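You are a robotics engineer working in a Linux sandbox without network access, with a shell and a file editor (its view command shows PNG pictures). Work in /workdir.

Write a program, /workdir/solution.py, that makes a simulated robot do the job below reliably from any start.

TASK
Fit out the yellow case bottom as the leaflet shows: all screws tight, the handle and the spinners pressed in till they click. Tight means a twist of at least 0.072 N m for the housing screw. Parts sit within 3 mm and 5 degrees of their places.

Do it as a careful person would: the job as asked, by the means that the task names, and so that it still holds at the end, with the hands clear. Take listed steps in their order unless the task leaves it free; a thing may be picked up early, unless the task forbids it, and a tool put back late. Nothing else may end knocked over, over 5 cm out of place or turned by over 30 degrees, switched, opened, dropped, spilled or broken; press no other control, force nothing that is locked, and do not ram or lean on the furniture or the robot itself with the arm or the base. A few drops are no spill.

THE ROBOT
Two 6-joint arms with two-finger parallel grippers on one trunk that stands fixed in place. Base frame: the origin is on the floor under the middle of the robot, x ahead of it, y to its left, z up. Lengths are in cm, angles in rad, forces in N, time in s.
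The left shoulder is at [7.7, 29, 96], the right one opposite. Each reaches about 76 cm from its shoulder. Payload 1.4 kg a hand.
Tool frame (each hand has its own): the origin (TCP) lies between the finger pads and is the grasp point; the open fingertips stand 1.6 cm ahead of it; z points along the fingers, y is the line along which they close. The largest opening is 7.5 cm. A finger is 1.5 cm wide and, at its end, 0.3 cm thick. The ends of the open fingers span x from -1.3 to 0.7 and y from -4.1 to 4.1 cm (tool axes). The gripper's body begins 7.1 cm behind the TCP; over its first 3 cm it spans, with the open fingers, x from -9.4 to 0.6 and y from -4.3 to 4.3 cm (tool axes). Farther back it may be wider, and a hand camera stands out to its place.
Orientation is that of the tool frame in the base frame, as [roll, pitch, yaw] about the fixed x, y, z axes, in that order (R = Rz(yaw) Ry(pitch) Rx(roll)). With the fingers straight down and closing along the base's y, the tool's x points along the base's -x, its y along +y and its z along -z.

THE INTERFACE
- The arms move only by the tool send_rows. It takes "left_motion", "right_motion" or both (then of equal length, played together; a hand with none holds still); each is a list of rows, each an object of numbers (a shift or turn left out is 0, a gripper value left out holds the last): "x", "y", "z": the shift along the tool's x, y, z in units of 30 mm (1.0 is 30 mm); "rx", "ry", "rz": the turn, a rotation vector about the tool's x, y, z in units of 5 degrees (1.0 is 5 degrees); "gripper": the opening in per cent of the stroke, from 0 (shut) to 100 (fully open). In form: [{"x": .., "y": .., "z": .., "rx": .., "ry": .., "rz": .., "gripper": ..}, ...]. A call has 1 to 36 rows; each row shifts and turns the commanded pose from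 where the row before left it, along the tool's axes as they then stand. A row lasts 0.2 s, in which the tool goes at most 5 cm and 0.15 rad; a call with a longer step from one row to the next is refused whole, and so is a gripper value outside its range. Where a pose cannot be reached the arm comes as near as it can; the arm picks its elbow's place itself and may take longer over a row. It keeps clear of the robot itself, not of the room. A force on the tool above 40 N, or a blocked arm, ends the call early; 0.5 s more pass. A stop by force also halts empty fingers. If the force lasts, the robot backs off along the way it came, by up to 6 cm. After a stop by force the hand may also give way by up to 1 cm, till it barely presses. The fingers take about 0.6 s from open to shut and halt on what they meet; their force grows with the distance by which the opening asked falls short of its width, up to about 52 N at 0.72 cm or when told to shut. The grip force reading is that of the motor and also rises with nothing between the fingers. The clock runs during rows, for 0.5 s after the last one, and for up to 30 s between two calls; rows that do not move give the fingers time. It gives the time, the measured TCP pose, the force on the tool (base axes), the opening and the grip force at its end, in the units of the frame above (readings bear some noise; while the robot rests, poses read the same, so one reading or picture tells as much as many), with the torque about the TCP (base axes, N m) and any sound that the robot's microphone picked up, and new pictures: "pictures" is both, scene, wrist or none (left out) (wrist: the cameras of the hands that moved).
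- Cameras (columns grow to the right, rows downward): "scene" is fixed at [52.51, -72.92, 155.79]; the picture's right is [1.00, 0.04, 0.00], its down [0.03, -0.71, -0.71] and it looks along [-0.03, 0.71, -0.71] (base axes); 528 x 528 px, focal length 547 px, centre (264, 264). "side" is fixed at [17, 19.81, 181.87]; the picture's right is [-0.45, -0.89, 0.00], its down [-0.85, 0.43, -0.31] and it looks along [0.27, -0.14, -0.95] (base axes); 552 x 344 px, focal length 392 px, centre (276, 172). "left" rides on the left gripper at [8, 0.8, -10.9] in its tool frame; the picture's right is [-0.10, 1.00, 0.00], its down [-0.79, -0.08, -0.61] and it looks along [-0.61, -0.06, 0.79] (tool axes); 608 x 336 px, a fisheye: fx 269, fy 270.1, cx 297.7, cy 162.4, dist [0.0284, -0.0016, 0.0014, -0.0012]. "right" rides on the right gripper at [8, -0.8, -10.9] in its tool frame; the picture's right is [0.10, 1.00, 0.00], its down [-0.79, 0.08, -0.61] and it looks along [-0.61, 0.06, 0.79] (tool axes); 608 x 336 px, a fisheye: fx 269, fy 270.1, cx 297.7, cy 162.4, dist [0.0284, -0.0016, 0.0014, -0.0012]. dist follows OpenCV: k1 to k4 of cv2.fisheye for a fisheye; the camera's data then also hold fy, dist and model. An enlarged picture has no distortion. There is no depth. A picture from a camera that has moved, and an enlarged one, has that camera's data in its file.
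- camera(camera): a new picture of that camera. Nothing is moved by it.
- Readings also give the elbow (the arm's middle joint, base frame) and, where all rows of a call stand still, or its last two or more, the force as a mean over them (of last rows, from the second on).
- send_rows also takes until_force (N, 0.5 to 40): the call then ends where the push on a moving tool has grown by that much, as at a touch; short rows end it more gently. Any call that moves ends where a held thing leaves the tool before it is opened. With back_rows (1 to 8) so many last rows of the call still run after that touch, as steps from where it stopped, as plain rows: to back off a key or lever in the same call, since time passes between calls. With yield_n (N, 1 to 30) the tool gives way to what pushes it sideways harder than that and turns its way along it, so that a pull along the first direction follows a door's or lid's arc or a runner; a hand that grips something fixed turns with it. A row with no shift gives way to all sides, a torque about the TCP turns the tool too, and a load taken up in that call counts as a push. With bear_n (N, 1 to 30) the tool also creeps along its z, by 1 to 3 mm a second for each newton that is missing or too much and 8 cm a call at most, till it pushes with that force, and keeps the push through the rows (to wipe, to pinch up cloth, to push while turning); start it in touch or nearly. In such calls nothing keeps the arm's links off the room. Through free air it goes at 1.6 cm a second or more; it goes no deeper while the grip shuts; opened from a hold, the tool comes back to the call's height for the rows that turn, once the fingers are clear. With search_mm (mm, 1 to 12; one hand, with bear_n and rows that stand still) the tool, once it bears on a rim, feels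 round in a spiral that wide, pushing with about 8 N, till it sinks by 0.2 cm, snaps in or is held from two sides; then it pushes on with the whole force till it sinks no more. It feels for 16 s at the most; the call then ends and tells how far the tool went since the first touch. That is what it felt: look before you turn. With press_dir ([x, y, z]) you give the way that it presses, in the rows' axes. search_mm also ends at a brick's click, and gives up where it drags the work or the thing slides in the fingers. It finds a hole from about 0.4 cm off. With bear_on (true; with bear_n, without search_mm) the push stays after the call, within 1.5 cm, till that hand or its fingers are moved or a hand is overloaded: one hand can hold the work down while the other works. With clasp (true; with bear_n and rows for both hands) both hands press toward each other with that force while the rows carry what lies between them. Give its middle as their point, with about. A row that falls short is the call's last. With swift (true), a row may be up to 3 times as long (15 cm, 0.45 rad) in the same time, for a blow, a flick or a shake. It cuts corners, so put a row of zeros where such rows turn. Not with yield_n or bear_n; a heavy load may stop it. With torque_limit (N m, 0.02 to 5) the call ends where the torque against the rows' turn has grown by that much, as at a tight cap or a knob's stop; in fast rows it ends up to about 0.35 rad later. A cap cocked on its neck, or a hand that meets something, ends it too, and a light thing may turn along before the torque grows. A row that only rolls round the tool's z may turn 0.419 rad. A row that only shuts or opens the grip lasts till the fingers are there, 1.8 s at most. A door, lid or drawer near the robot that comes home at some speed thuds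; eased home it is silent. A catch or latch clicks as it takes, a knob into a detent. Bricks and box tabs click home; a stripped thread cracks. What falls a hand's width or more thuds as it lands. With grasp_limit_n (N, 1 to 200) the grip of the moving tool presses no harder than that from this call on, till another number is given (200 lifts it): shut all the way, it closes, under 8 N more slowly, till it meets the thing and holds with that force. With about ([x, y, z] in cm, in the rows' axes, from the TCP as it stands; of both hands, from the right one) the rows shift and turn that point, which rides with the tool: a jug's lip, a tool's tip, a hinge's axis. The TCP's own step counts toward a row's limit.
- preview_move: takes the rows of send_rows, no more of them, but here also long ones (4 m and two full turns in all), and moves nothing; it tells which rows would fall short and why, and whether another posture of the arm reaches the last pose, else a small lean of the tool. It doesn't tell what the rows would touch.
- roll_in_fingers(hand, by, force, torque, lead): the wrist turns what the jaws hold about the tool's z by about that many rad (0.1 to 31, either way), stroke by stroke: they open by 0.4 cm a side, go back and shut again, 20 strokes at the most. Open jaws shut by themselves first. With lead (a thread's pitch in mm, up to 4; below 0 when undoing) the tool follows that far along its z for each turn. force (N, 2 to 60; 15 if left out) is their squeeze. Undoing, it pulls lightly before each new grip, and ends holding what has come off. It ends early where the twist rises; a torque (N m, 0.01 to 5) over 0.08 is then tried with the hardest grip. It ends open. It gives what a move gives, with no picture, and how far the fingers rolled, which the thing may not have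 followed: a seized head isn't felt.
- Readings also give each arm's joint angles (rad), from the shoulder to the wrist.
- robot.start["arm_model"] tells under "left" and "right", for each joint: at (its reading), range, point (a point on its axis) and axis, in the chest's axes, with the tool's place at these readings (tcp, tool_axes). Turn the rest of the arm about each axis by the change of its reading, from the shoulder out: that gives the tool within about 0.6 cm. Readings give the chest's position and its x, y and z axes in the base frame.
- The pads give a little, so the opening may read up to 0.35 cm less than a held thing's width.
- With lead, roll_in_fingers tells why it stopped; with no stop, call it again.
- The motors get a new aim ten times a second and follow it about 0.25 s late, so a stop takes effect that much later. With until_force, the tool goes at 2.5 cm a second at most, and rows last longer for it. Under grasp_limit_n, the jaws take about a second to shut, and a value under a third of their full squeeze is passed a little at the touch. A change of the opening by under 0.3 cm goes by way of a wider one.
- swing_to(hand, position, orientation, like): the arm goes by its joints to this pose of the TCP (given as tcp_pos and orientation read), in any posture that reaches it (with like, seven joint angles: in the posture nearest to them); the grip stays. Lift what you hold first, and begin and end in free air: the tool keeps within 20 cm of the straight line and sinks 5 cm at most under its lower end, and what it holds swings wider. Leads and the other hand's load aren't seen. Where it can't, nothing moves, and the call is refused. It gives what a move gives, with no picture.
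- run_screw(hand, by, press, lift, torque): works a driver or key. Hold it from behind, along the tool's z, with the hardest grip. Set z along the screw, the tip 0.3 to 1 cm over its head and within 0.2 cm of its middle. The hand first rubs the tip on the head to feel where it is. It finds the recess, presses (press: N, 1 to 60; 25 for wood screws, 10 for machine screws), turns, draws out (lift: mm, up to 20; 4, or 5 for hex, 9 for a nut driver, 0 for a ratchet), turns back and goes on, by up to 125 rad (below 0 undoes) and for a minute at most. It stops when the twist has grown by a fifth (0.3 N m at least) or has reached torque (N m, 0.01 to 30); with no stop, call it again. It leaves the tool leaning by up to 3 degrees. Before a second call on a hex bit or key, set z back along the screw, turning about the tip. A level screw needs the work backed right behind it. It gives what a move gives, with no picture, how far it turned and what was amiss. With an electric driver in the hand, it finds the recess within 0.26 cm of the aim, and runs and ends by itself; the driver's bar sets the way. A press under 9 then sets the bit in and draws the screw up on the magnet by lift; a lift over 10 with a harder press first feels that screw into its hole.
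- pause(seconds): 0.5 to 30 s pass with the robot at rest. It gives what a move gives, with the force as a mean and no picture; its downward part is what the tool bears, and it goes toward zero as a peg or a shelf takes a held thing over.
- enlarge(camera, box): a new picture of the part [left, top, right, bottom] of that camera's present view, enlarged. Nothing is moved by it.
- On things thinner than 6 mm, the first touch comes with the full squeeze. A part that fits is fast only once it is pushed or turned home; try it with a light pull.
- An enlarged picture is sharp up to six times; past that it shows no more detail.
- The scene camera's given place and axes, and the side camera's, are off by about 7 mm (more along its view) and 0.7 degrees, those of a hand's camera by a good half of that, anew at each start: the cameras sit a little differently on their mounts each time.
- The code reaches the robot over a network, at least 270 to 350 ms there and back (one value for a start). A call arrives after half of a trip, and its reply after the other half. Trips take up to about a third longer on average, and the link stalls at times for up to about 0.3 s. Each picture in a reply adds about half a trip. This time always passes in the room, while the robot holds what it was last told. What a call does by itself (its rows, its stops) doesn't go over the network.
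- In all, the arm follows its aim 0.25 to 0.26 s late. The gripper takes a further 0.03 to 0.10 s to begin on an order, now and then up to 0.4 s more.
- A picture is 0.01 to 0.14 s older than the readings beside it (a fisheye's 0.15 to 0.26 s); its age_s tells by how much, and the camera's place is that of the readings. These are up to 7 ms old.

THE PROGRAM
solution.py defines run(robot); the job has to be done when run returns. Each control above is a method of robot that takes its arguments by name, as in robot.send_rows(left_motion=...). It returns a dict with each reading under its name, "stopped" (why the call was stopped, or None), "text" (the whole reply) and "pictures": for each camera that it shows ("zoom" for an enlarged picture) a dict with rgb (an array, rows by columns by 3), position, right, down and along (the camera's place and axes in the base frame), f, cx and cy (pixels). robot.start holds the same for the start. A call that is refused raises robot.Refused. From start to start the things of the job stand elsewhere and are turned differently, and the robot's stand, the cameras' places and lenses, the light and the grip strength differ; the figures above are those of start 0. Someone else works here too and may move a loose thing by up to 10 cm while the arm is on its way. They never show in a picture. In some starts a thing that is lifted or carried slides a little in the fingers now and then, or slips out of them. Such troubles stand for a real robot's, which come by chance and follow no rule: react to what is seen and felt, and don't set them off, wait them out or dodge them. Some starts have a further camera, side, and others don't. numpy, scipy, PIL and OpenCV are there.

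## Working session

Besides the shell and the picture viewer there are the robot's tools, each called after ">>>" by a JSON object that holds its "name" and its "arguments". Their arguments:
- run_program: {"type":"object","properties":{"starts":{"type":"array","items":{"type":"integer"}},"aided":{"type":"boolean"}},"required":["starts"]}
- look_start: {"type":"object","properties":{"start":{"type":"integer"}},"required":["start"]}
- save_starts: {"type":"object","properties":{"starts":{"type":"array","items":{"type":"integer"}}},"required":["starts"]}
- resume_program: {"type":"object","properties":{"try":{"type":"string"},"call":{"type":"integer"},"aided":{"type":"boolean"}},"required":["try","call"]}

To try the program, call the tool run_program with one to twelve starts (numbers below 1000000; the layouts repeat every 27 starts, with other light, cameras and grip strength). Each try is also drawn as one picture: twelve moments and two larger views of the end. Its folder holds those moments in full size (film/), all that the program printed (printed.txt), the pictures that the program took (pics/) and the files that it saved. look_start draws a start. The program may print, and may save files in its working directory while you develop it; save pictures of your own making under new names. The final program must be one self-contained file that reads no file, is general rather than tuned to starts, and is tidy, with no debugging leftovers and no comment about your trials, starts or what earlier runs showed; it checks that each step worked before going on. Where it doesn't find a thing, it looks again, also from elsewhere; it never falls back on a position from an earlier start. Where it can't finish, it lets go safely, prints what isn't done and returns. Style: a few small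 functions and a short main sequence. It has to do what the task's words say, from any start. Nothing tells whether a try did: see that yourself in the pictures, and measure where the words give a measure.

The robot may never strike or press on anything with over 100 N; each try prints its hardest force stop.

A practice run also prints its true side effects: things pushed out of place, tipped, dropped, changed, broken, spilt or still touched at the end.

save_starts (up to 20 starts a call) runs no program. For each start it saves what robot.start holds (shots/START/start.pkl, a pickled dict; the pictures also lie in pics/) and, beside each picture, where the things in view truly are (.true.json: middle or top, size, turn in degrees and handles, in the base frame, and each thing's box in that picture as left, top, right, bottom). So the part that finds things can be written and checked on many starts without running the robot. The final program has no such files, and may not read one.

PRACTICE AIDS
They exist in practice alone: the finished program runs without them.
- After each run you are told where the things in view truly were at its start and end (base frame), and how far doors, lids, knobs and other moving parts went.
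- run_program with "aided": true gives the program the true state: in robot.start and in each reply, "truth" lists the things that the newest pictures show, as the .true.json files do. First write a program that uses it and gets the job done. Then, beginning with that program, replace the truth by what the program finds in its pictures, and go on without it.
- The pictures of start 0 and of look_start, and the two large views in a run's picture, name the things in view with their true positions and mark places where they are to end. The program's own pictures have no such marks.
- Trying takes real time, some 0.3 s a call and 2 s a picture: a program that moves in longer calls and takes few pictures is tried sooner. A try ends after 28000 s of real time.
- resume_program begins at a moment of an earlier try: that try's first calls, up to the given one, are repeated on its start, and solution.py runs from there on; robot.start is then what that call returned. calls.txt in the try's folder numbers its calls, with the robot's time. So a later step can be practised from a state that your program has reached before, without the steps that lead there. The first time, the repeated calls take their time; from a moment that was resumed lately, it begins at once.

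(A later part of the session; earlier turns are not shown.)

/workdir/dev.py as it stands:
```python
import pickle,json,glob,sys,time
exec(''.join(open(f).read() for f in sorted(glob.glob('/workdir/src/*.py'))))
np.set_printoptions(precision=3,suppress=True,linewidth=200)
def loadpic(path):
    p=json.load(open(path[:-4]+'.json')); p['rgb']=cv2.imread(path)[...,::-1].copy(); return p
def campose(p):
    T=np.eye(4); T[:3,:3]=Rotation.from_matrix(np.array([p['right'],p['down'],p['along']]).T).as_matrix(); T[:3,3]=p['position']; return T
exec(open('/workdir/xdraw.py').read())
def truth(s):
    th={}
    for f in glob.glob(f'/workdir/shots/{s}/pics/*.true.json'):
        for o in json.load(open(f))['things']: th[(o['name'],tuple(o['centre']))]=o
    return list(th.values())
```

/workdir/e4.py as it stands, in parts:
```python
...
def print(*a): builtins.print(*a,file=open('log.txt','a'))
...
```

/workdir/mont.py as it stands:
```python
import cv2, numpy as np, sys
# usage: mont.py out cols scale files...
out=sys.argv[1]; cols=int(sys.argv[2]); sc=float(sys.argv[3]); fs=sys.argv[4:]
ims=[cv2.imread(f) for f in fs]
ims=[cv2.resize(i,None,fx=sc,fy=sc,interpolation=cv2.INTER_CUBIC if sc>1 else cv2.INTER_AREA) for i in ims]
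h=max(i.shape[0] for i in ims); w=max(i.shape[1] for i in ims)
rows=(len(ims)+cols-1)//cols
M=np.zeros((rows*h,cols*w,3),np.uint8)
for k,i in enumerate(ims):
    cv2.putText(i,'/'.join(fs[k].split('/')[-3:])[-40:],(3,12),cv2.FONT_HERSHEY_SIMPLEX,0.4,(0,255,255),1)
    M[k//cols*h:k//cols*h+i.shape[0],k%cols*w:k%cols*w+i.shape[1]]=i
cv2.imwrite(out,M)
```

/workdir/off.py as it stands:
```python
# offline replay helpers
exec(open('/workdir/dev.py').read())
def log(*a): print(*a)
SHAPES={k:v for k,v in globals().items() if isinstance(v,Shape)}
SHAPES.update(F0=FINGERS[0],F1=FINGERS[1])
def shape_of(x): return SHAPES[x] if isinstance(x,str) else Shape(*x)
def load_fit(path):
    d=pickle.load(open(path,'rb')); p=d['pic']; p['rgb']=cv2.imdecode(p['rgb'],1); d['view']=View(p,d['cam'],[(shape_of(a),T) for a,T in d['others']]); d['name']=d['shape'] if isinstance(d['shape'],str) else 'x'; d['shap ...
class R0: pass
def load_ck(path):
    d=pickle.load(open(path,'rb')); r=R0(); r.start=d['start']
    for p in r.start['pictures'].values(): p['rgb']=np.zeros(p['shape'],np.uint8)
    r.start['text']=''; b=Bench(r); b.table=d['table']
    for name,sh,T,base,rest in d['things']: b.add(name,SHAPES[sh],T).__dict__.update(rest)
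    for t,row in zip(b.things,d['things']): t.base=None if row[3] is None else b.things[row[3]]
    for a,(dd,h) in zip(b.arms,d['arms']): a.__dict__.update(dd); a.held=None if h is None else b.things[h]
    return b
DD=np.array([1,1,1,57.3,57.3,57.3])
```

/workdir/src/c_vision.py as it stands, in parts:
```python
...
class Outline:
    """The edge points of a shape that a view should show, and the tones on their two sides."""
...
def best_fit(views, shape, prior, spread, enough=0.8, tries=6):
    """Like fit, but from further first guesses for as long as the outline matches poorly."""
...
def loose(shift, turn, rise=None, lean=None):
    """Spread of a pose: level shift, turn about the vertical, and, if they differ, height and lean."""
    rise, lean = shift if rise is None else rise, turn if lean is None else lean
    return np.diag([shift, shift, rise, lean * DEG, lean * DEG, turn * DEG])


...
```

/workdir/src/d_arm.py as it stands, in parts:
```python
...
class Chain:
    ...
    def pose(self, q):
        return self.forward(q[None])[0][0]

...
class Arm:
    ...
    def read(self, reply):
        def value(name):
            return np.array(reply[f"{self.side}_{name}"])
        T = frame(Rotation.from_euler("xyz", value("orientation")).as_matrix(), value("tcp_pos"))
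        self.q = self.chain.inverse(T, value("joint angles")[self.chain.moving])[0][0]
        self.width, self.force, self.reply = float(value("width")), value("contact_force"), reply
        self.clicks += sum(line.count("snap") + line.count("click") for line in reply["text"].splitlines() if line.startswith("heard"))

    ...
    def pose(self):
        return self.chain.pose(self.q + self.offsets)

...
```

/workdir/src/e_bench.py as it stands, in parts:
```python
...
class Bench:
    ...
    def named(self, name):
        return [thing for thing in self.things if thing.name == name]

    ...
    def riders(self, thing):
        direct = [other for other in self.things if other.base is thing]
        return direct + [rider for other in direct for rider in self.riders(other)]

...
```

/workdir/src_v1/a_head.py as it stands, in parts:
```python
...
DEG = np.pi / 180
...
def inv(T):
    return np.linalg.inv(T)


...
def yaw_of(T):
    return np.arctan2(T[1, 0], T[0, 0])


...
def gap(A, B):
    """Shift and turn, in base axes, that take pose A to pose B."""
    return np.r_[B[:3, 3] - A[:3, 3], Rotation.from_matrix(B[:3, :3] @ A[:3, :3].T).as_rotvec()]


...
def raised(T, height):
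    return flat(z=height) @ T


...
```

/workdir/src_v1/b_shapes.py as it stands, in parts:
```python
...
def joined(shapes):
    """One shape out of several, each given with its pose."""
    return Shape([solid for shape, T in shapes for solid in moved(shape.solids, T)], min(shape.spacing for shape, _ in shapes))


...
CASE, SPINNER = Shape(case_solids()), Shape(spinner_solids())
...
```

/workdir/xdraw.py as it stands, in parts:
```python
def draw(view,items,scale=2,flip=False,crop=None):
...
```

View /workdir/pics/m.png

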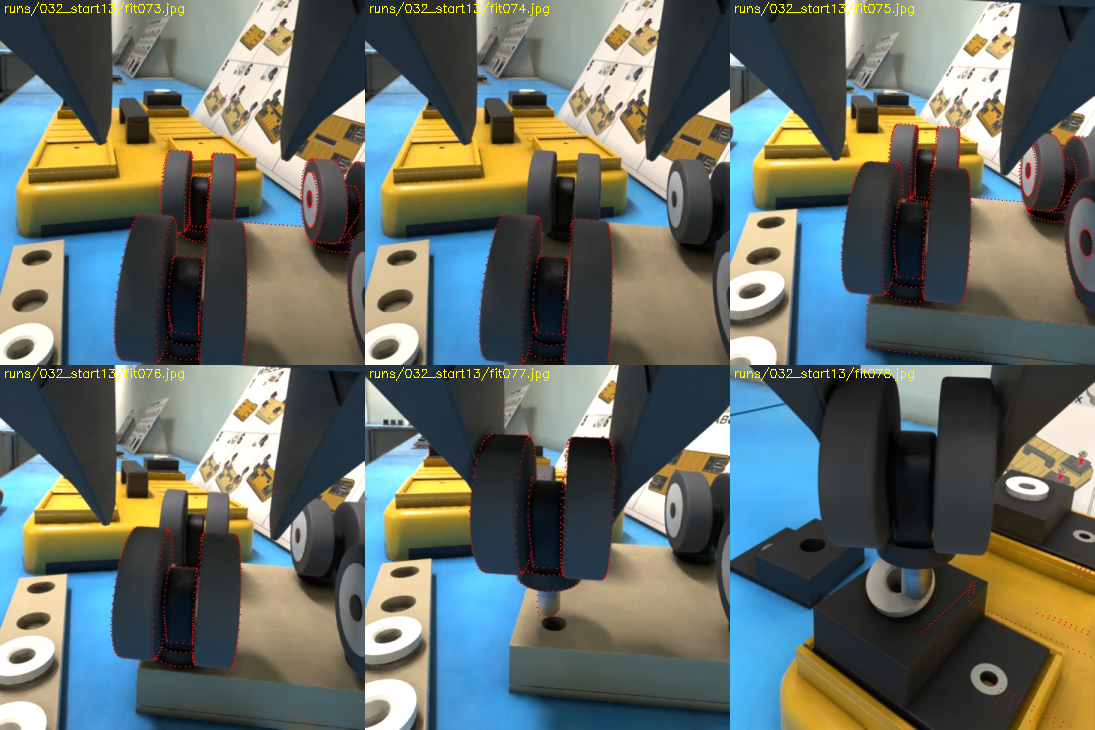

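```bash
cd /workdir && cat > t32.py <<'E'
exec(open('off.py').read())
d=load_fit('runs/032_start13/fit078.pkl'); v=d['view']
print(d['prior'][:3,3],yaw_of(d['prior'])/DEG,v.eye)
for sh,T in v.others: print([k for k,x in SHAPES.items() if x is sh],T[:3,3])
o=Outline(v,CASE,d['prior']); print(len(o.points))
im=draw(v,[(CASE,d['prior'])]+[(s,T) for s,T in v.others],1,True); cv2.imwrite('pics/m.png',im)
E
python3 t32.py; grep -v "fit0\|glide" runs/029_start13/log.txt | cut -c1-170 | sed -n 1,90p
```

```text
[56.337  3.222 73.816] -90.1882817743771 [39.035  8.698 94.143]
['F0'] [50.312 14.053 90.819]
['F1'] [48.176 17.643 90.967]
['PALM'] [49.244 15.848 90.893]
['SCREW_RACK'] [ 38.702 -26.267  73.816]
['SCREW'] [ 38.229 -32.248  75.366]
['SCREW'] [ 38.544 -28.261  75.366]
['SCREW'] [ 38.859 -24.273  75.366]
['SCREW'] [ 39.175 -20.286  75.366]
['BUSH_RACK'] [ 47.987 -24.351  73.784]
['BUSH'] [62.708 16.498 80.779]
['BUSH'] [50.274 16.553 80.789]
['BUSH'] [ 48.1   -26.339  75.395]
['BUSH'] [ 48.33  -30.332  75.416]
['SPINNER_RACK'] [ 60.978 -25.169  73.604]
['SPINNER'] [ 58.284 -19.36   75.739]
['SPINNER'] [ 66.735 -22.452  75.848]
['SPINNER'] [50.107 16.356 87.04 ]
['SPINNER'] [ 63.641 -30.903  75.967]
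['HOUSING'] [54.583 28.972 73.816]
['HOUSING'] [66.651 30.356 73.816]
['HOUSING'] [62.696 15.04  78.585]
['HANDLE'] [56.337  3.222 77.816]
['HOUSING'] [50.274 15.097 78.592]
127
plan bush [ 47.31 -18.64  75.42] -> [62.47 15.99 81.42] goal left tilt 39.0 headings -66.58746787939535 9.73026601169443 cost 3.36
CHECKPOINT plan137 call 137 t 0.0
    lower: left 0.48 -> 0.05 F [ 0.3 -0.1  0.3]
   at part [-0.25  0.17  0.05  0.94  0.8  -0.04]
   closed 2.47 [-0.06  0.    0.37  0.5   0.26  0.1 ] 39.9
    lift [ 0.29 -0.1   0.72 -0.47 -0.35 -0.01] F [ 0.3 -0.1  0.1] w 2.47
   MOVED since reading 0.10 0.198
    held bush change [-0.01  0.01  0.04  0.27 -0.98  0.03] w 2.47
    held bush change [ 0.02  0.01 -0.05  0.1   0.11  0.  ] w 2.47
    held bush change [ 0.04 -0.01 -0.01 -0.09 -0.13 -0.  ] w 2.47
    lower: left 1.22 -> 0.92 F [-0.3  1.1  0. ]
    lower: left 0.92 -> 0.31 F [-1.7  1.3  1.2]
    lower: left 0.31 -> 0.29 F [-2.   1.   0.7]
    lower: left 0.29 -> 0.27 F [-1.2  0.9  1.2]
    bear (0, 0, -3) [-0.23  0.06 -0.65  0.1   1.13 -0.05] F [ 0.  -0.2 -0.5] w 2.47
   entered? [-0.19  0.02  0.12  0.45  2.34  0.04] depth 0.9
CHECKPOINT in161 call 161 t 362.0
    bear (0, 0, -3) [-0.13  0.03 -0.24  0.1   0.82 -0.14] F [ 0.3 -0.5  3.3] w 2.47
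   press 3 N: over seat -0.32 clicks 0
    bear (0, 0, -3) [-0.02  0.1   0.14 -0.01  0.21  0.09] F [ 1.  -1.3  4.6] w 2.44
   press 3 N: over seat -0.38 clicks 0
    bear (0, 0, -1) [ 0.02 -0.08  0.09  0.07  0.13 -0.16] F [-1.9  0.7  2.1] w 2.41
    lift [ 0.37 -0.11  0.55 -0.19 -0.62 -0.07] F [ 1.9 -1.2  0. ] w 4.13
   TRUTH case bottom [55.5, 1.5, 76.6] -92.0 0 [74.0, 79.2]
   TRUTH swivel bush [62.2, 14.6, 80.6] -20.0 0 [79.8, 81.4]
CHECKPOINT put161 call 169 t 371.5
    lower: left 1.69 -> 1.15 F [-2.7  1.  -0.1]
    lower: left 1.15 -> 0.36 F [-2.6  0.1  0.5]
    lower: left 0.36 -> 0.34 F [-3.5  1.1  2.3]
    lower: left 0.34 -> 0.36 F [-3.2  0.   2.9]
on flange [ 0.17 -0.   -0.24  0.    0.02 -0.  ]
    bear (0, 0, -3) [ 0.07  0.02  0.17  0.06 -0.05 -0.11] F [-1.2  0.4  3.9] w 1.62
   press 3 N: over seat -0.27 clicks 0
    bear (0, 0, -7) [ 0.04  0.05  0.08  0.03  0.06 -0.11] F [ 0.4 -0.8  7.8] w 1.62
   press 7 N: over seat -0.39 clicks 0
    bear (0, 0, -11) [-0.01  0.07  0.04  0.14  0.72 -0.11] F [ 0.5 -0.3 11. ] w 1.62
   press 11 N: over seat -0.55 clicks 0
    bear (0, 0, -11) [-0.03  0.08  0.19  0.04  0.3  -0.19] F [ 0.5 -0.5 10.6] w 1.62
   press 11 N: over seat -0.56 clicks 0
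    bear (0, 0, 0) [ 0.12  0.12  0.4   0.08 -0.39  0.11] F [-3.3  0.5 -0.5] w 1.62
    lift [ 0.32 -0.06  0.5  -0.19 -0.85  0.11] F [ 2.1 -1.1  0.8] w 1.62
   TRUTH swivel bush [62.2, 14.6, 80.6] -20.0 0 [79.8, 81.4]
plan bush [ 48.05 -22.49  75.94] -> [50.1  16.22 81.28] goal right tilt 42.0 headings -6.733483247600096 50.06882824402069 cost 2.88
CHECKPOINT plan183 call 183 t 395.0
    lower: left 0.98 -> 0.28 F [-1.6  0.6  0.6]
    lower: left 0.28 -> -0.00 F [-1.7  0.   0.7]
   at part [ 0.    0.14 -0.   -0.08  1.15  0.01]
   closed 2.43 [ 0.02  0.15  0.01 -0.09  1.15  0.07] 38.7
    lift [ 0.27 -0.03  0.4   0.1  -0.58 -0.24] F [-1.  -0.1 -0.1] w 2.43
    held bush change [-0.1   0.01 -0.05 -0.86  0.31  0.01] w 2.43
    held bush change [ 0.02 -0.02  0.01  0.03 -0.12 -0.01] w 2.43
    held bush change [-0.01 -0.01  0.02 -0.03  0.04  0.03] w 2.43
    lower: left 1.46 -> 0.54 F [-1.8 -1.7 -0.7]
    lower: left 0.54 -> 0.39 F [1.2 1.9 0.5]
    lower: left 0.39 -> 0.34 F [-2.2 -1.3  0.9]
    lower: left 0.34 -> 0.34 F [-0.1  0.   1.4]
    bear (0, 0, -3) [ 0.06 -0.12 -0.06 -0.14  0.11 -0.  ] F [-3.4 -2.8  2.4] w 2.43
   entered? [ 0.25 -0.04  0.77 -0.71  0.45  0.05] depth 0.9
    lift [ 0.16  0.09  0.33  0.27 -0.22 -0.11] F [-2.6 -3.3 -0.6] w 2.43
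    held bush change [-0.01 -0.02 -0.02  0.05  0.1   0.02] w 2.43
    lower: left 1.18 -> 0.90 F [-2.9 -3.2  0.7]
    lower: left 0.90 -> -0.20 F [-2.5 -1.9  0.1]
    bear (0, 0, -3) [-0.05 -0.16 -0.45 -0.49  0.57  0.11] F [0.7 2.4 0.7] w 2.42
   entered? [-0.12 -0.27 -0.14 -1.66  1.55  0.06] depth 0.9
CHECKPOINT in216 call 216 t 468.3
    bear (0, 0, -3) [-0.09  0.07  0.14 -0.12  0.2   0.26] F [-3.2 -3.7  1.4] w 2.42
   press 3 N: over seat -0.20 clicks 0
    bear (0, 0, -1) [ 0.08 -0.    0.05  0.    0.18 -0.12] F [2.3 1.2 1.5] w 2.42
    lift [ 0.16  0.07  0.45  0.24 -0.43 -0.09] F [ 0.5 -0.1  0.3] w 4.14
   TRUTH case bottom [55.5, 1.5, 76.6] -92.0 0 [74.0, 79.2]
   TRUTH swivel bush [62.2, 14.6, 80.6] -20.0 0 [79.8, 81.4]
   TRUTH swivel bush [49.8, 15.0, 80.6] -30.0 0 [79.8, 81.4]
CHECKPOINT put216 call 223 t 476.1
    lower: left 1.70 -> 0.95 F [-0.1  1.6 -0.1]
    lower: left 0.95 -> 0.29 F [-3.2 -2.6  1.2]
    lower: left 0.29 -> 0.29 F [-0.8  0.5  2.2]
    lower: left 0.29 -> 0.27 F [ 0.1 -0.2  2.6]
on flange [ 0.1  -0.01 -0.33 -0.01  0.02  0.  ]
    bear (0, 0, -3) [ 0.05 -0.05  0.17  0.08  0.13 -0.04] F [-0.4  0.2  3.8] w 1.62
   press 3 N: over seat -0.35 clicks 0
    bear (0, 0, -7) [-0.03 -0.14  0.02 -0.19  0.34 -0.04] F [ 0.9 -0.1  9.1] w 1.62
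   press 7 N: over seat -0.53 clicks 0
    bear (0, 0, -7) [-0.15  0.01  0.21 -0.31  0.38  0.26] F [-1.  -1.6  7.8] w 1.62
   press 7 N: over seat -0.52 clicks 0
    bear (0, 0, -11) [-0.11 -0.19  0.08 -0.37  0.31  0.19] F [ 0.6  0.4 11.8] w 1.62
   press 11 N: over seat -0.64 clicks 0
   MOVED since reading 0.13 0.248
    bear (0, 0, 0) [ 0.26  0.06  0.45  0.6  -0.26 -0.19] F [0.1 0.9 0.2] w 1.62
    lift [ 0.1   0.26  0.7   0.72 -0.65  0.08] F [-1.9 -1.6 -0.7] w 1.62
   TRUTH swivel bush [62.2, 14.6, 80.6] -20.0 0 [79.8, 81.4]
```

View /workdir/pics/m.png

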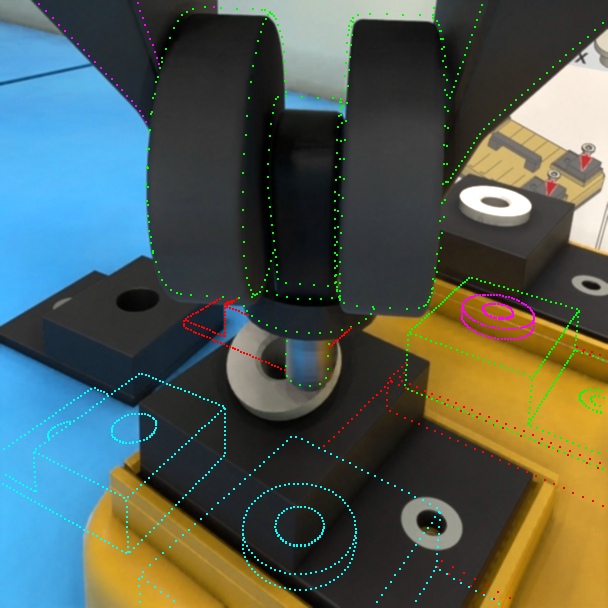

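```bash
cd /workdir && cat > t32.py <<'E'
exec(open('off.py').read())
d=load_fit('runs/032_start13/fit078.pkl'); v=d['view']
b=load_ck('runs/032_start13/ck_trouble250.pkl'); arm=b.right
print('q',arm.q,'aim',arm.aim,'pose',arm.pose[:3,3], 'aim pose',arm.chain.pose(arm.aim+arm.offsets)[:3,3],arm.force)
case=b.named('case')[0]; rid=[t for t in b.riders(case) if t.name!='bush']
W=joined([(t.shape,inv(case.T)@t.T) for t in [case]+rid]); v.others=v.others[:3]+[v.others[16]]
for z in (0,1,2,3):
  T,m,c=best_fit([v],W,raised(d['prior'],z),loose(1.5,3,1,1),0.7,6); print(z,m,gap(d['prior'],T)*DD)
E
python3 t32.py; tail -20 runs/032_start13/calls.txt | cut -c1-200; ls runs/032_start13/film runs/032_start13/pics
```

```text
q [0.816 1.187 0.366 0.946 1.733 0.244] aim [0.818 1.256 0.246 0.999 1.741 0.255] pose [49.244 15.848 90.893] aim pose [49.376 15.999 90.336] [-1.3 -1.3  0.6]
0 0.6855555555555556 [ 1.168  1.332  2.817  3.463 -3.033 -0.433]
1 0.6866666666666666 [ 1.166  1.331  2.818  3.463 -3.028 -0.432]
2 0.6866666666666666 [ 1.167  1.33   2.82   3.451 -3.03  -0.433]
3 0.6855555555555556 [ 1.162  1.328  2.824  3.445 -3.011 -0.42 ]
231 490.6 s send_rows
232 492.5 s send_rows
233 494.3 s send_rows
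234 494.6 s enlarge
235 496.9 s send_rows
236 499.3 s send_rows
237 499.6 s camera
238 506.8 s send_rows
239 507.1 s enlarge
240 515.7 s send_rows
241 516.0 s enlarge
242 523.4 s send_rows
243 524.8 s send_rows
244 526.2 s send_rows
245 528.0 s send_rows
246 529.7 s send_rows
247 532.2 s send_rows
248 532.5 s enlarge
249 541.2 s send_rows
250 541.6 s enlarge
runs/032_start13/film:
00_300s.png
01_317s.png
02_340s.png
03_358s.png
04_378s.png
05_402s.png
06_447s.png
07_472s.png
08_497s.png
09_500s.png
10_526s.png
11_542s.png

runs/032_start13/pics:
283_scene.json
283_scene.png
285_zoom.json
285_zoom.png
287_zoom.json
287_zoom.png
295_zoom.json
295_zoom.png
297_zoom.json
297_zoom.png
```

View /workdir/runs/032_start13/film.png

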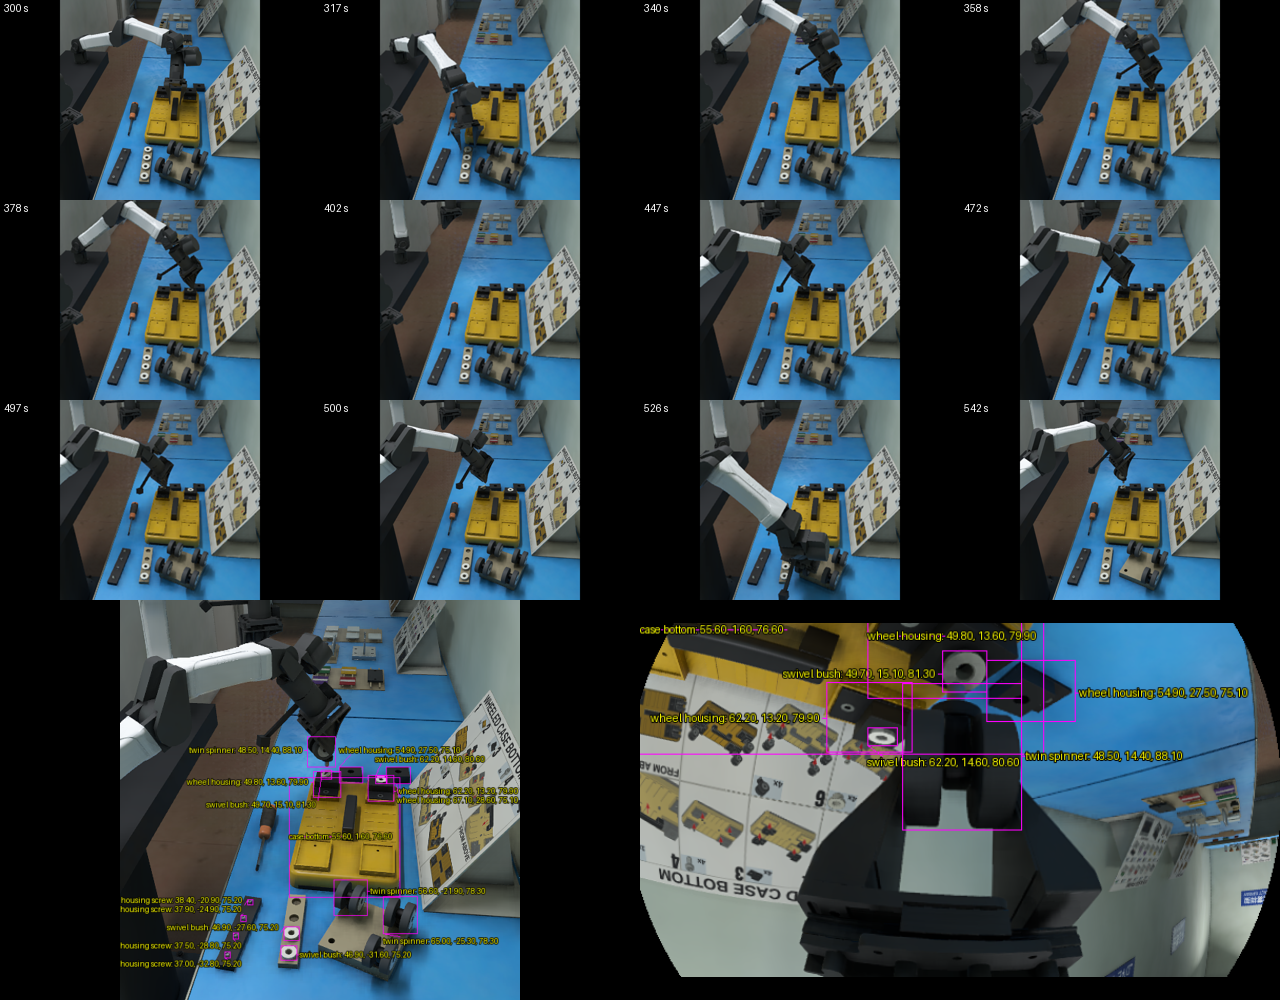

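```bash
cd /workdir && grep -v "fit0\|glide" runs/029_start13/log.txt | cut -c1-170 | sed -n 90,160p; python3 mont.py pics/m.png 3 0.6 runs/029_start13/p*.jpg; ls runs/029_start13/p*.jpg
```

```text
   TRUTH swivel bush [62.2, 14.6, 80.6] -20.0 0 [79.8, 81.4]
   TRUTH swivel bush [49.8, 15.0, 80.6] -30.0 0 [79.8, 81.4]
plan spinner [ 55.05 -28.08  76.07] -> [50.24 16.5  81.68] stand right tilt 42.0 headings 69.96232054091499 29.96836610955802 cost 6.57
CHECKPOINT plan237 call 237 t 499.9
   MOVED since reading 0.11 0.254
    lower: left 1.08 -> 0.49 F [-0.2  0.1  0.5]
    lower: left 0.49 -> -0.13 F [-2.3  0.2  0.6]
   at part [-0.06 -0.12 -0.13  0.13  1.49 -0.15]
   closed 4.17 [-0.03 -0.19 -0.02  0.16  1.57 -0.07] 50.7
    lift [ 0.11 -0.05  0.04 -0.05 -0.12 -0.  ] F [-2.7  0.6 -0.5] w 4.17
   MOVED since reading 0.14 0.245
    held spinner change [-0.05 -0.07 -0.02  0.43  0.81 -0.46] w 4.17
    held spinner change [-0.02  0.   -0.    0.02  0.18 -0.09] w 4.16
    held spinner change [-0.    0.01  0.01  0.03 -0.11  0.15] w 4.16
    lower: left 1.07 -> 0.95 F [ 0.  -0.2 -0.3]
    lower: left 0.95 -> 0.29 F [0.8 2.4 2.1]
    lower: left 0.29 -> -0.35 F [ 0.8  0.7 -0.8]
    bear (0, 0, -3) [-0.25 -0.07 -0.79 -0.61  0.63  0.27] F [1.2 2.8 2.2] w 4.16
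   entered? [-0.4  -0.22  0.26 -1.73  1.72  0.35] depth 1.8
CHECKPOINT in259 call 259 t 559.4
   TEXT 561.2 ['heard: snap']
    bear (0, 0, -3) [-0.31 -0.23 -0.03 -0.34  0.57  0.23] F [-2.  -2.1  3. ] w 4.16
   press 3 N: over seat 0.03 clicks 1
    bear (0, 0, -3) [-0.32 -0.23  0.19 -0.31  0.52  0.23] F [-2.4 -2.1  2. ] w 4.16
   press 3 N: over seat 0.02 clicks 1
    bear (0, 0, -1) [-0.04  0.03  0.01  0.23 -0.12 -0.  ] F [0.1 0.6 1. ] w 4.16
    lift [ 0.18  0.12 -0.35  0.19 -0.22 -0.07] F [-1.4 -1.4 -0.4] w 5.84
   TRUTH case bottom [55.4, 1.5, 76.6] -92.0 0 [74.0, 79.2]
   TRUTH twin spinner [56.6, -21.9, 78.3] -112.0 2 [74.3, 82.4]
   TRUTH twin spinner [48.5, 14.3, 83.6] -152.0 0 [79.6, 87.5]
CHECKPOINT put259 call 267 t 569.7
plan spinner [50.52 16.64 81.6 ] -> [50.52 16.64 81.6 ] stand left tilt 21.0 headings 29.539434125012562 -60.45962481290728 cost 3.84
CHECKPOINT plan267 call 267 t 569.7
    lower: left 0.84 -> 0.34 F [-1.4  0.4 -0.2]
    lower: left 0.34 -> 0.13 F [-1.4  0.6 -1. ]
    lower: left 0.13 -> 0.12 F [-0.8 -0.1 -0.1]
    lower: left 0.12 -> 0.05 F [-0.2  0.9  0.3]
   at part [0.1  0.03 0.05 0.3  0.76 0.  ]
   closed 4.14 [0.21 0.15 0.14 0.41 0.57 0.12] 50.5
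    lift [-0.22  0.07 -0.14  0.07  0.31 -0.04] F [ 0.   0.3 -0.2] w 4.14
    held spinner change [ 0.09  0.01  0.05  0.02 -0.09  0.05] w 4.14
   fit100 SPINNER t=619 m=0.48 d [ 0.06  0.   -0.03  0.24 -0.36  0.57] sd [0.02 0.02 0.02] 0.8s
   fit101 SPINNER t=619 m=0.48 d [ 0.06  0.    0.66  0.26 -0.38  0.6 ] sd [0.02 0.02 0.02] 0.9s
    held spinner change [ 0.06  0.   -0.04  0.26 -0.38  0.6 ] w 4.14
   MOVED since reading 0.10 0.212
   fit102 CASE t=627 m=0.50 d [-0.1  -0.12 -0.08 -0.02 -0.1  -0.09] sd [0.01 0.01 0.02] 1.3s
   fit103 HOUSING t=627 m=0.30 d [-0.08  0.28 -0.01 -0.15 -0.02  0.15] sd [0.03 0.03 0.03] 0.6s
   fit104 BUSH t=627 m=0.04 d [ 0.    0.16 -0.01 -0.02 -0.   -0.01] sd [0.05 0.04 0.03] 0.6s
   fit105 SPINNER t=627 m=0.51 d [-0.04  0.02  0.02  0.12  0.16 -0.25] sd [0.02 0.02 0.02] 0.8s
   fit106 SPINNER t=627 m=0.51 d [-0.04  0.02  0.72  0.13  0.17 -0.26] sd [0.02 0.02 0.02] 0.8s
    held spinner change [-0.04  0.02  0.02  0.13  0.17 -0.26] w 4.14
    lower: left 1.25 -> 0.66 F [-1.1 -0.4 -0.3]
    lower: left 0.66 -> 0.12 F [ 0.   1.3 -0.9]
    lower: left 0.12 -> -0.24 F [-1.8  0.  -1.2]
    bear (0, 0, -3) [-0.63  0.28 -0.68  0.69  1.41  0.04] F [-0.7 -0.1 -2. ] w 4.14
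   entered? [-0.83  0.47  0.49  1.31  3.52  0.1 ] depth 1.8
CHECKPOINT in297 call 297 t 650.0
    bear (0, 0, -3) [-0.18  0.09  0.01  0.43  0.52 -0.03] F [-1.4 -0.8  1.5] w 4.14
   press 3 N: over seat 0.30 clicks 0
    bear (0, 0, -3) [-0.15  0.14  0.21  0.43  0.52 -0.03] F [ 1.1 -1.   2.4] w 4.14
   press 3 N: over seat 0.31 clicks 0
    bear (0, 0, -1) [-0.06 -0.14  0.01  0.   -0.12 -0.07] F [-2.3  0.7 -0.8] w 4.14
    lift [ 0.36 -0.07  0.88 -0.44 -1.42  0.01] F [-2.2  0.7  0. ] w 5.85
   TRUTH case bottom [55.5, 1.5, 76.6] -92.0 0 [74.0, 79.2]
   TRUTH twin spinner [56.6, -21.9, 78.3] -112.0 2 [74.3, 82.4]
   TRUTH twin spinner [48.8, 16.4, 84.0] 118.0 0 [80.0, 87.9]
CHECKPOINT put297 call 305 t 660.3
plan spinner [49.88 16.25 81.32] -> [62.39 16.32 81.33] goal left tilt 29.999999999999996 headings 30.003495777987155 0.40650853400379167 cost 2.17
CHECKPOINT plan305 call 305 t 660.3
   fit107 CASE t=667 m=0.85 d [ 0.12 -0.18  0.06 -0.08 -0.01 -0.15] sd [0.11 0.02 0.11] 0.1s
   fit108 HOUSING t=667 m=0.32 d [-0.22 -0.12 -0.01 -0.01 -0.1   2.06] sd [0.03 0.02 0.03] 0.6s
runs/029_start13/p161.jpg
runs/029_start13/p161p.jpg
runs/029_start13/p161r.jpg
runs/029_start13/p216.jpg
runs/029_start13/p216p.jpg
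runs/029_start13/p216r.jpg
runs/029_start13/p259.jpg
runs/029_start13/p259r.jpg
runs/029_start13/p297.jpg
runs/029_start13/p297r.jpg
```

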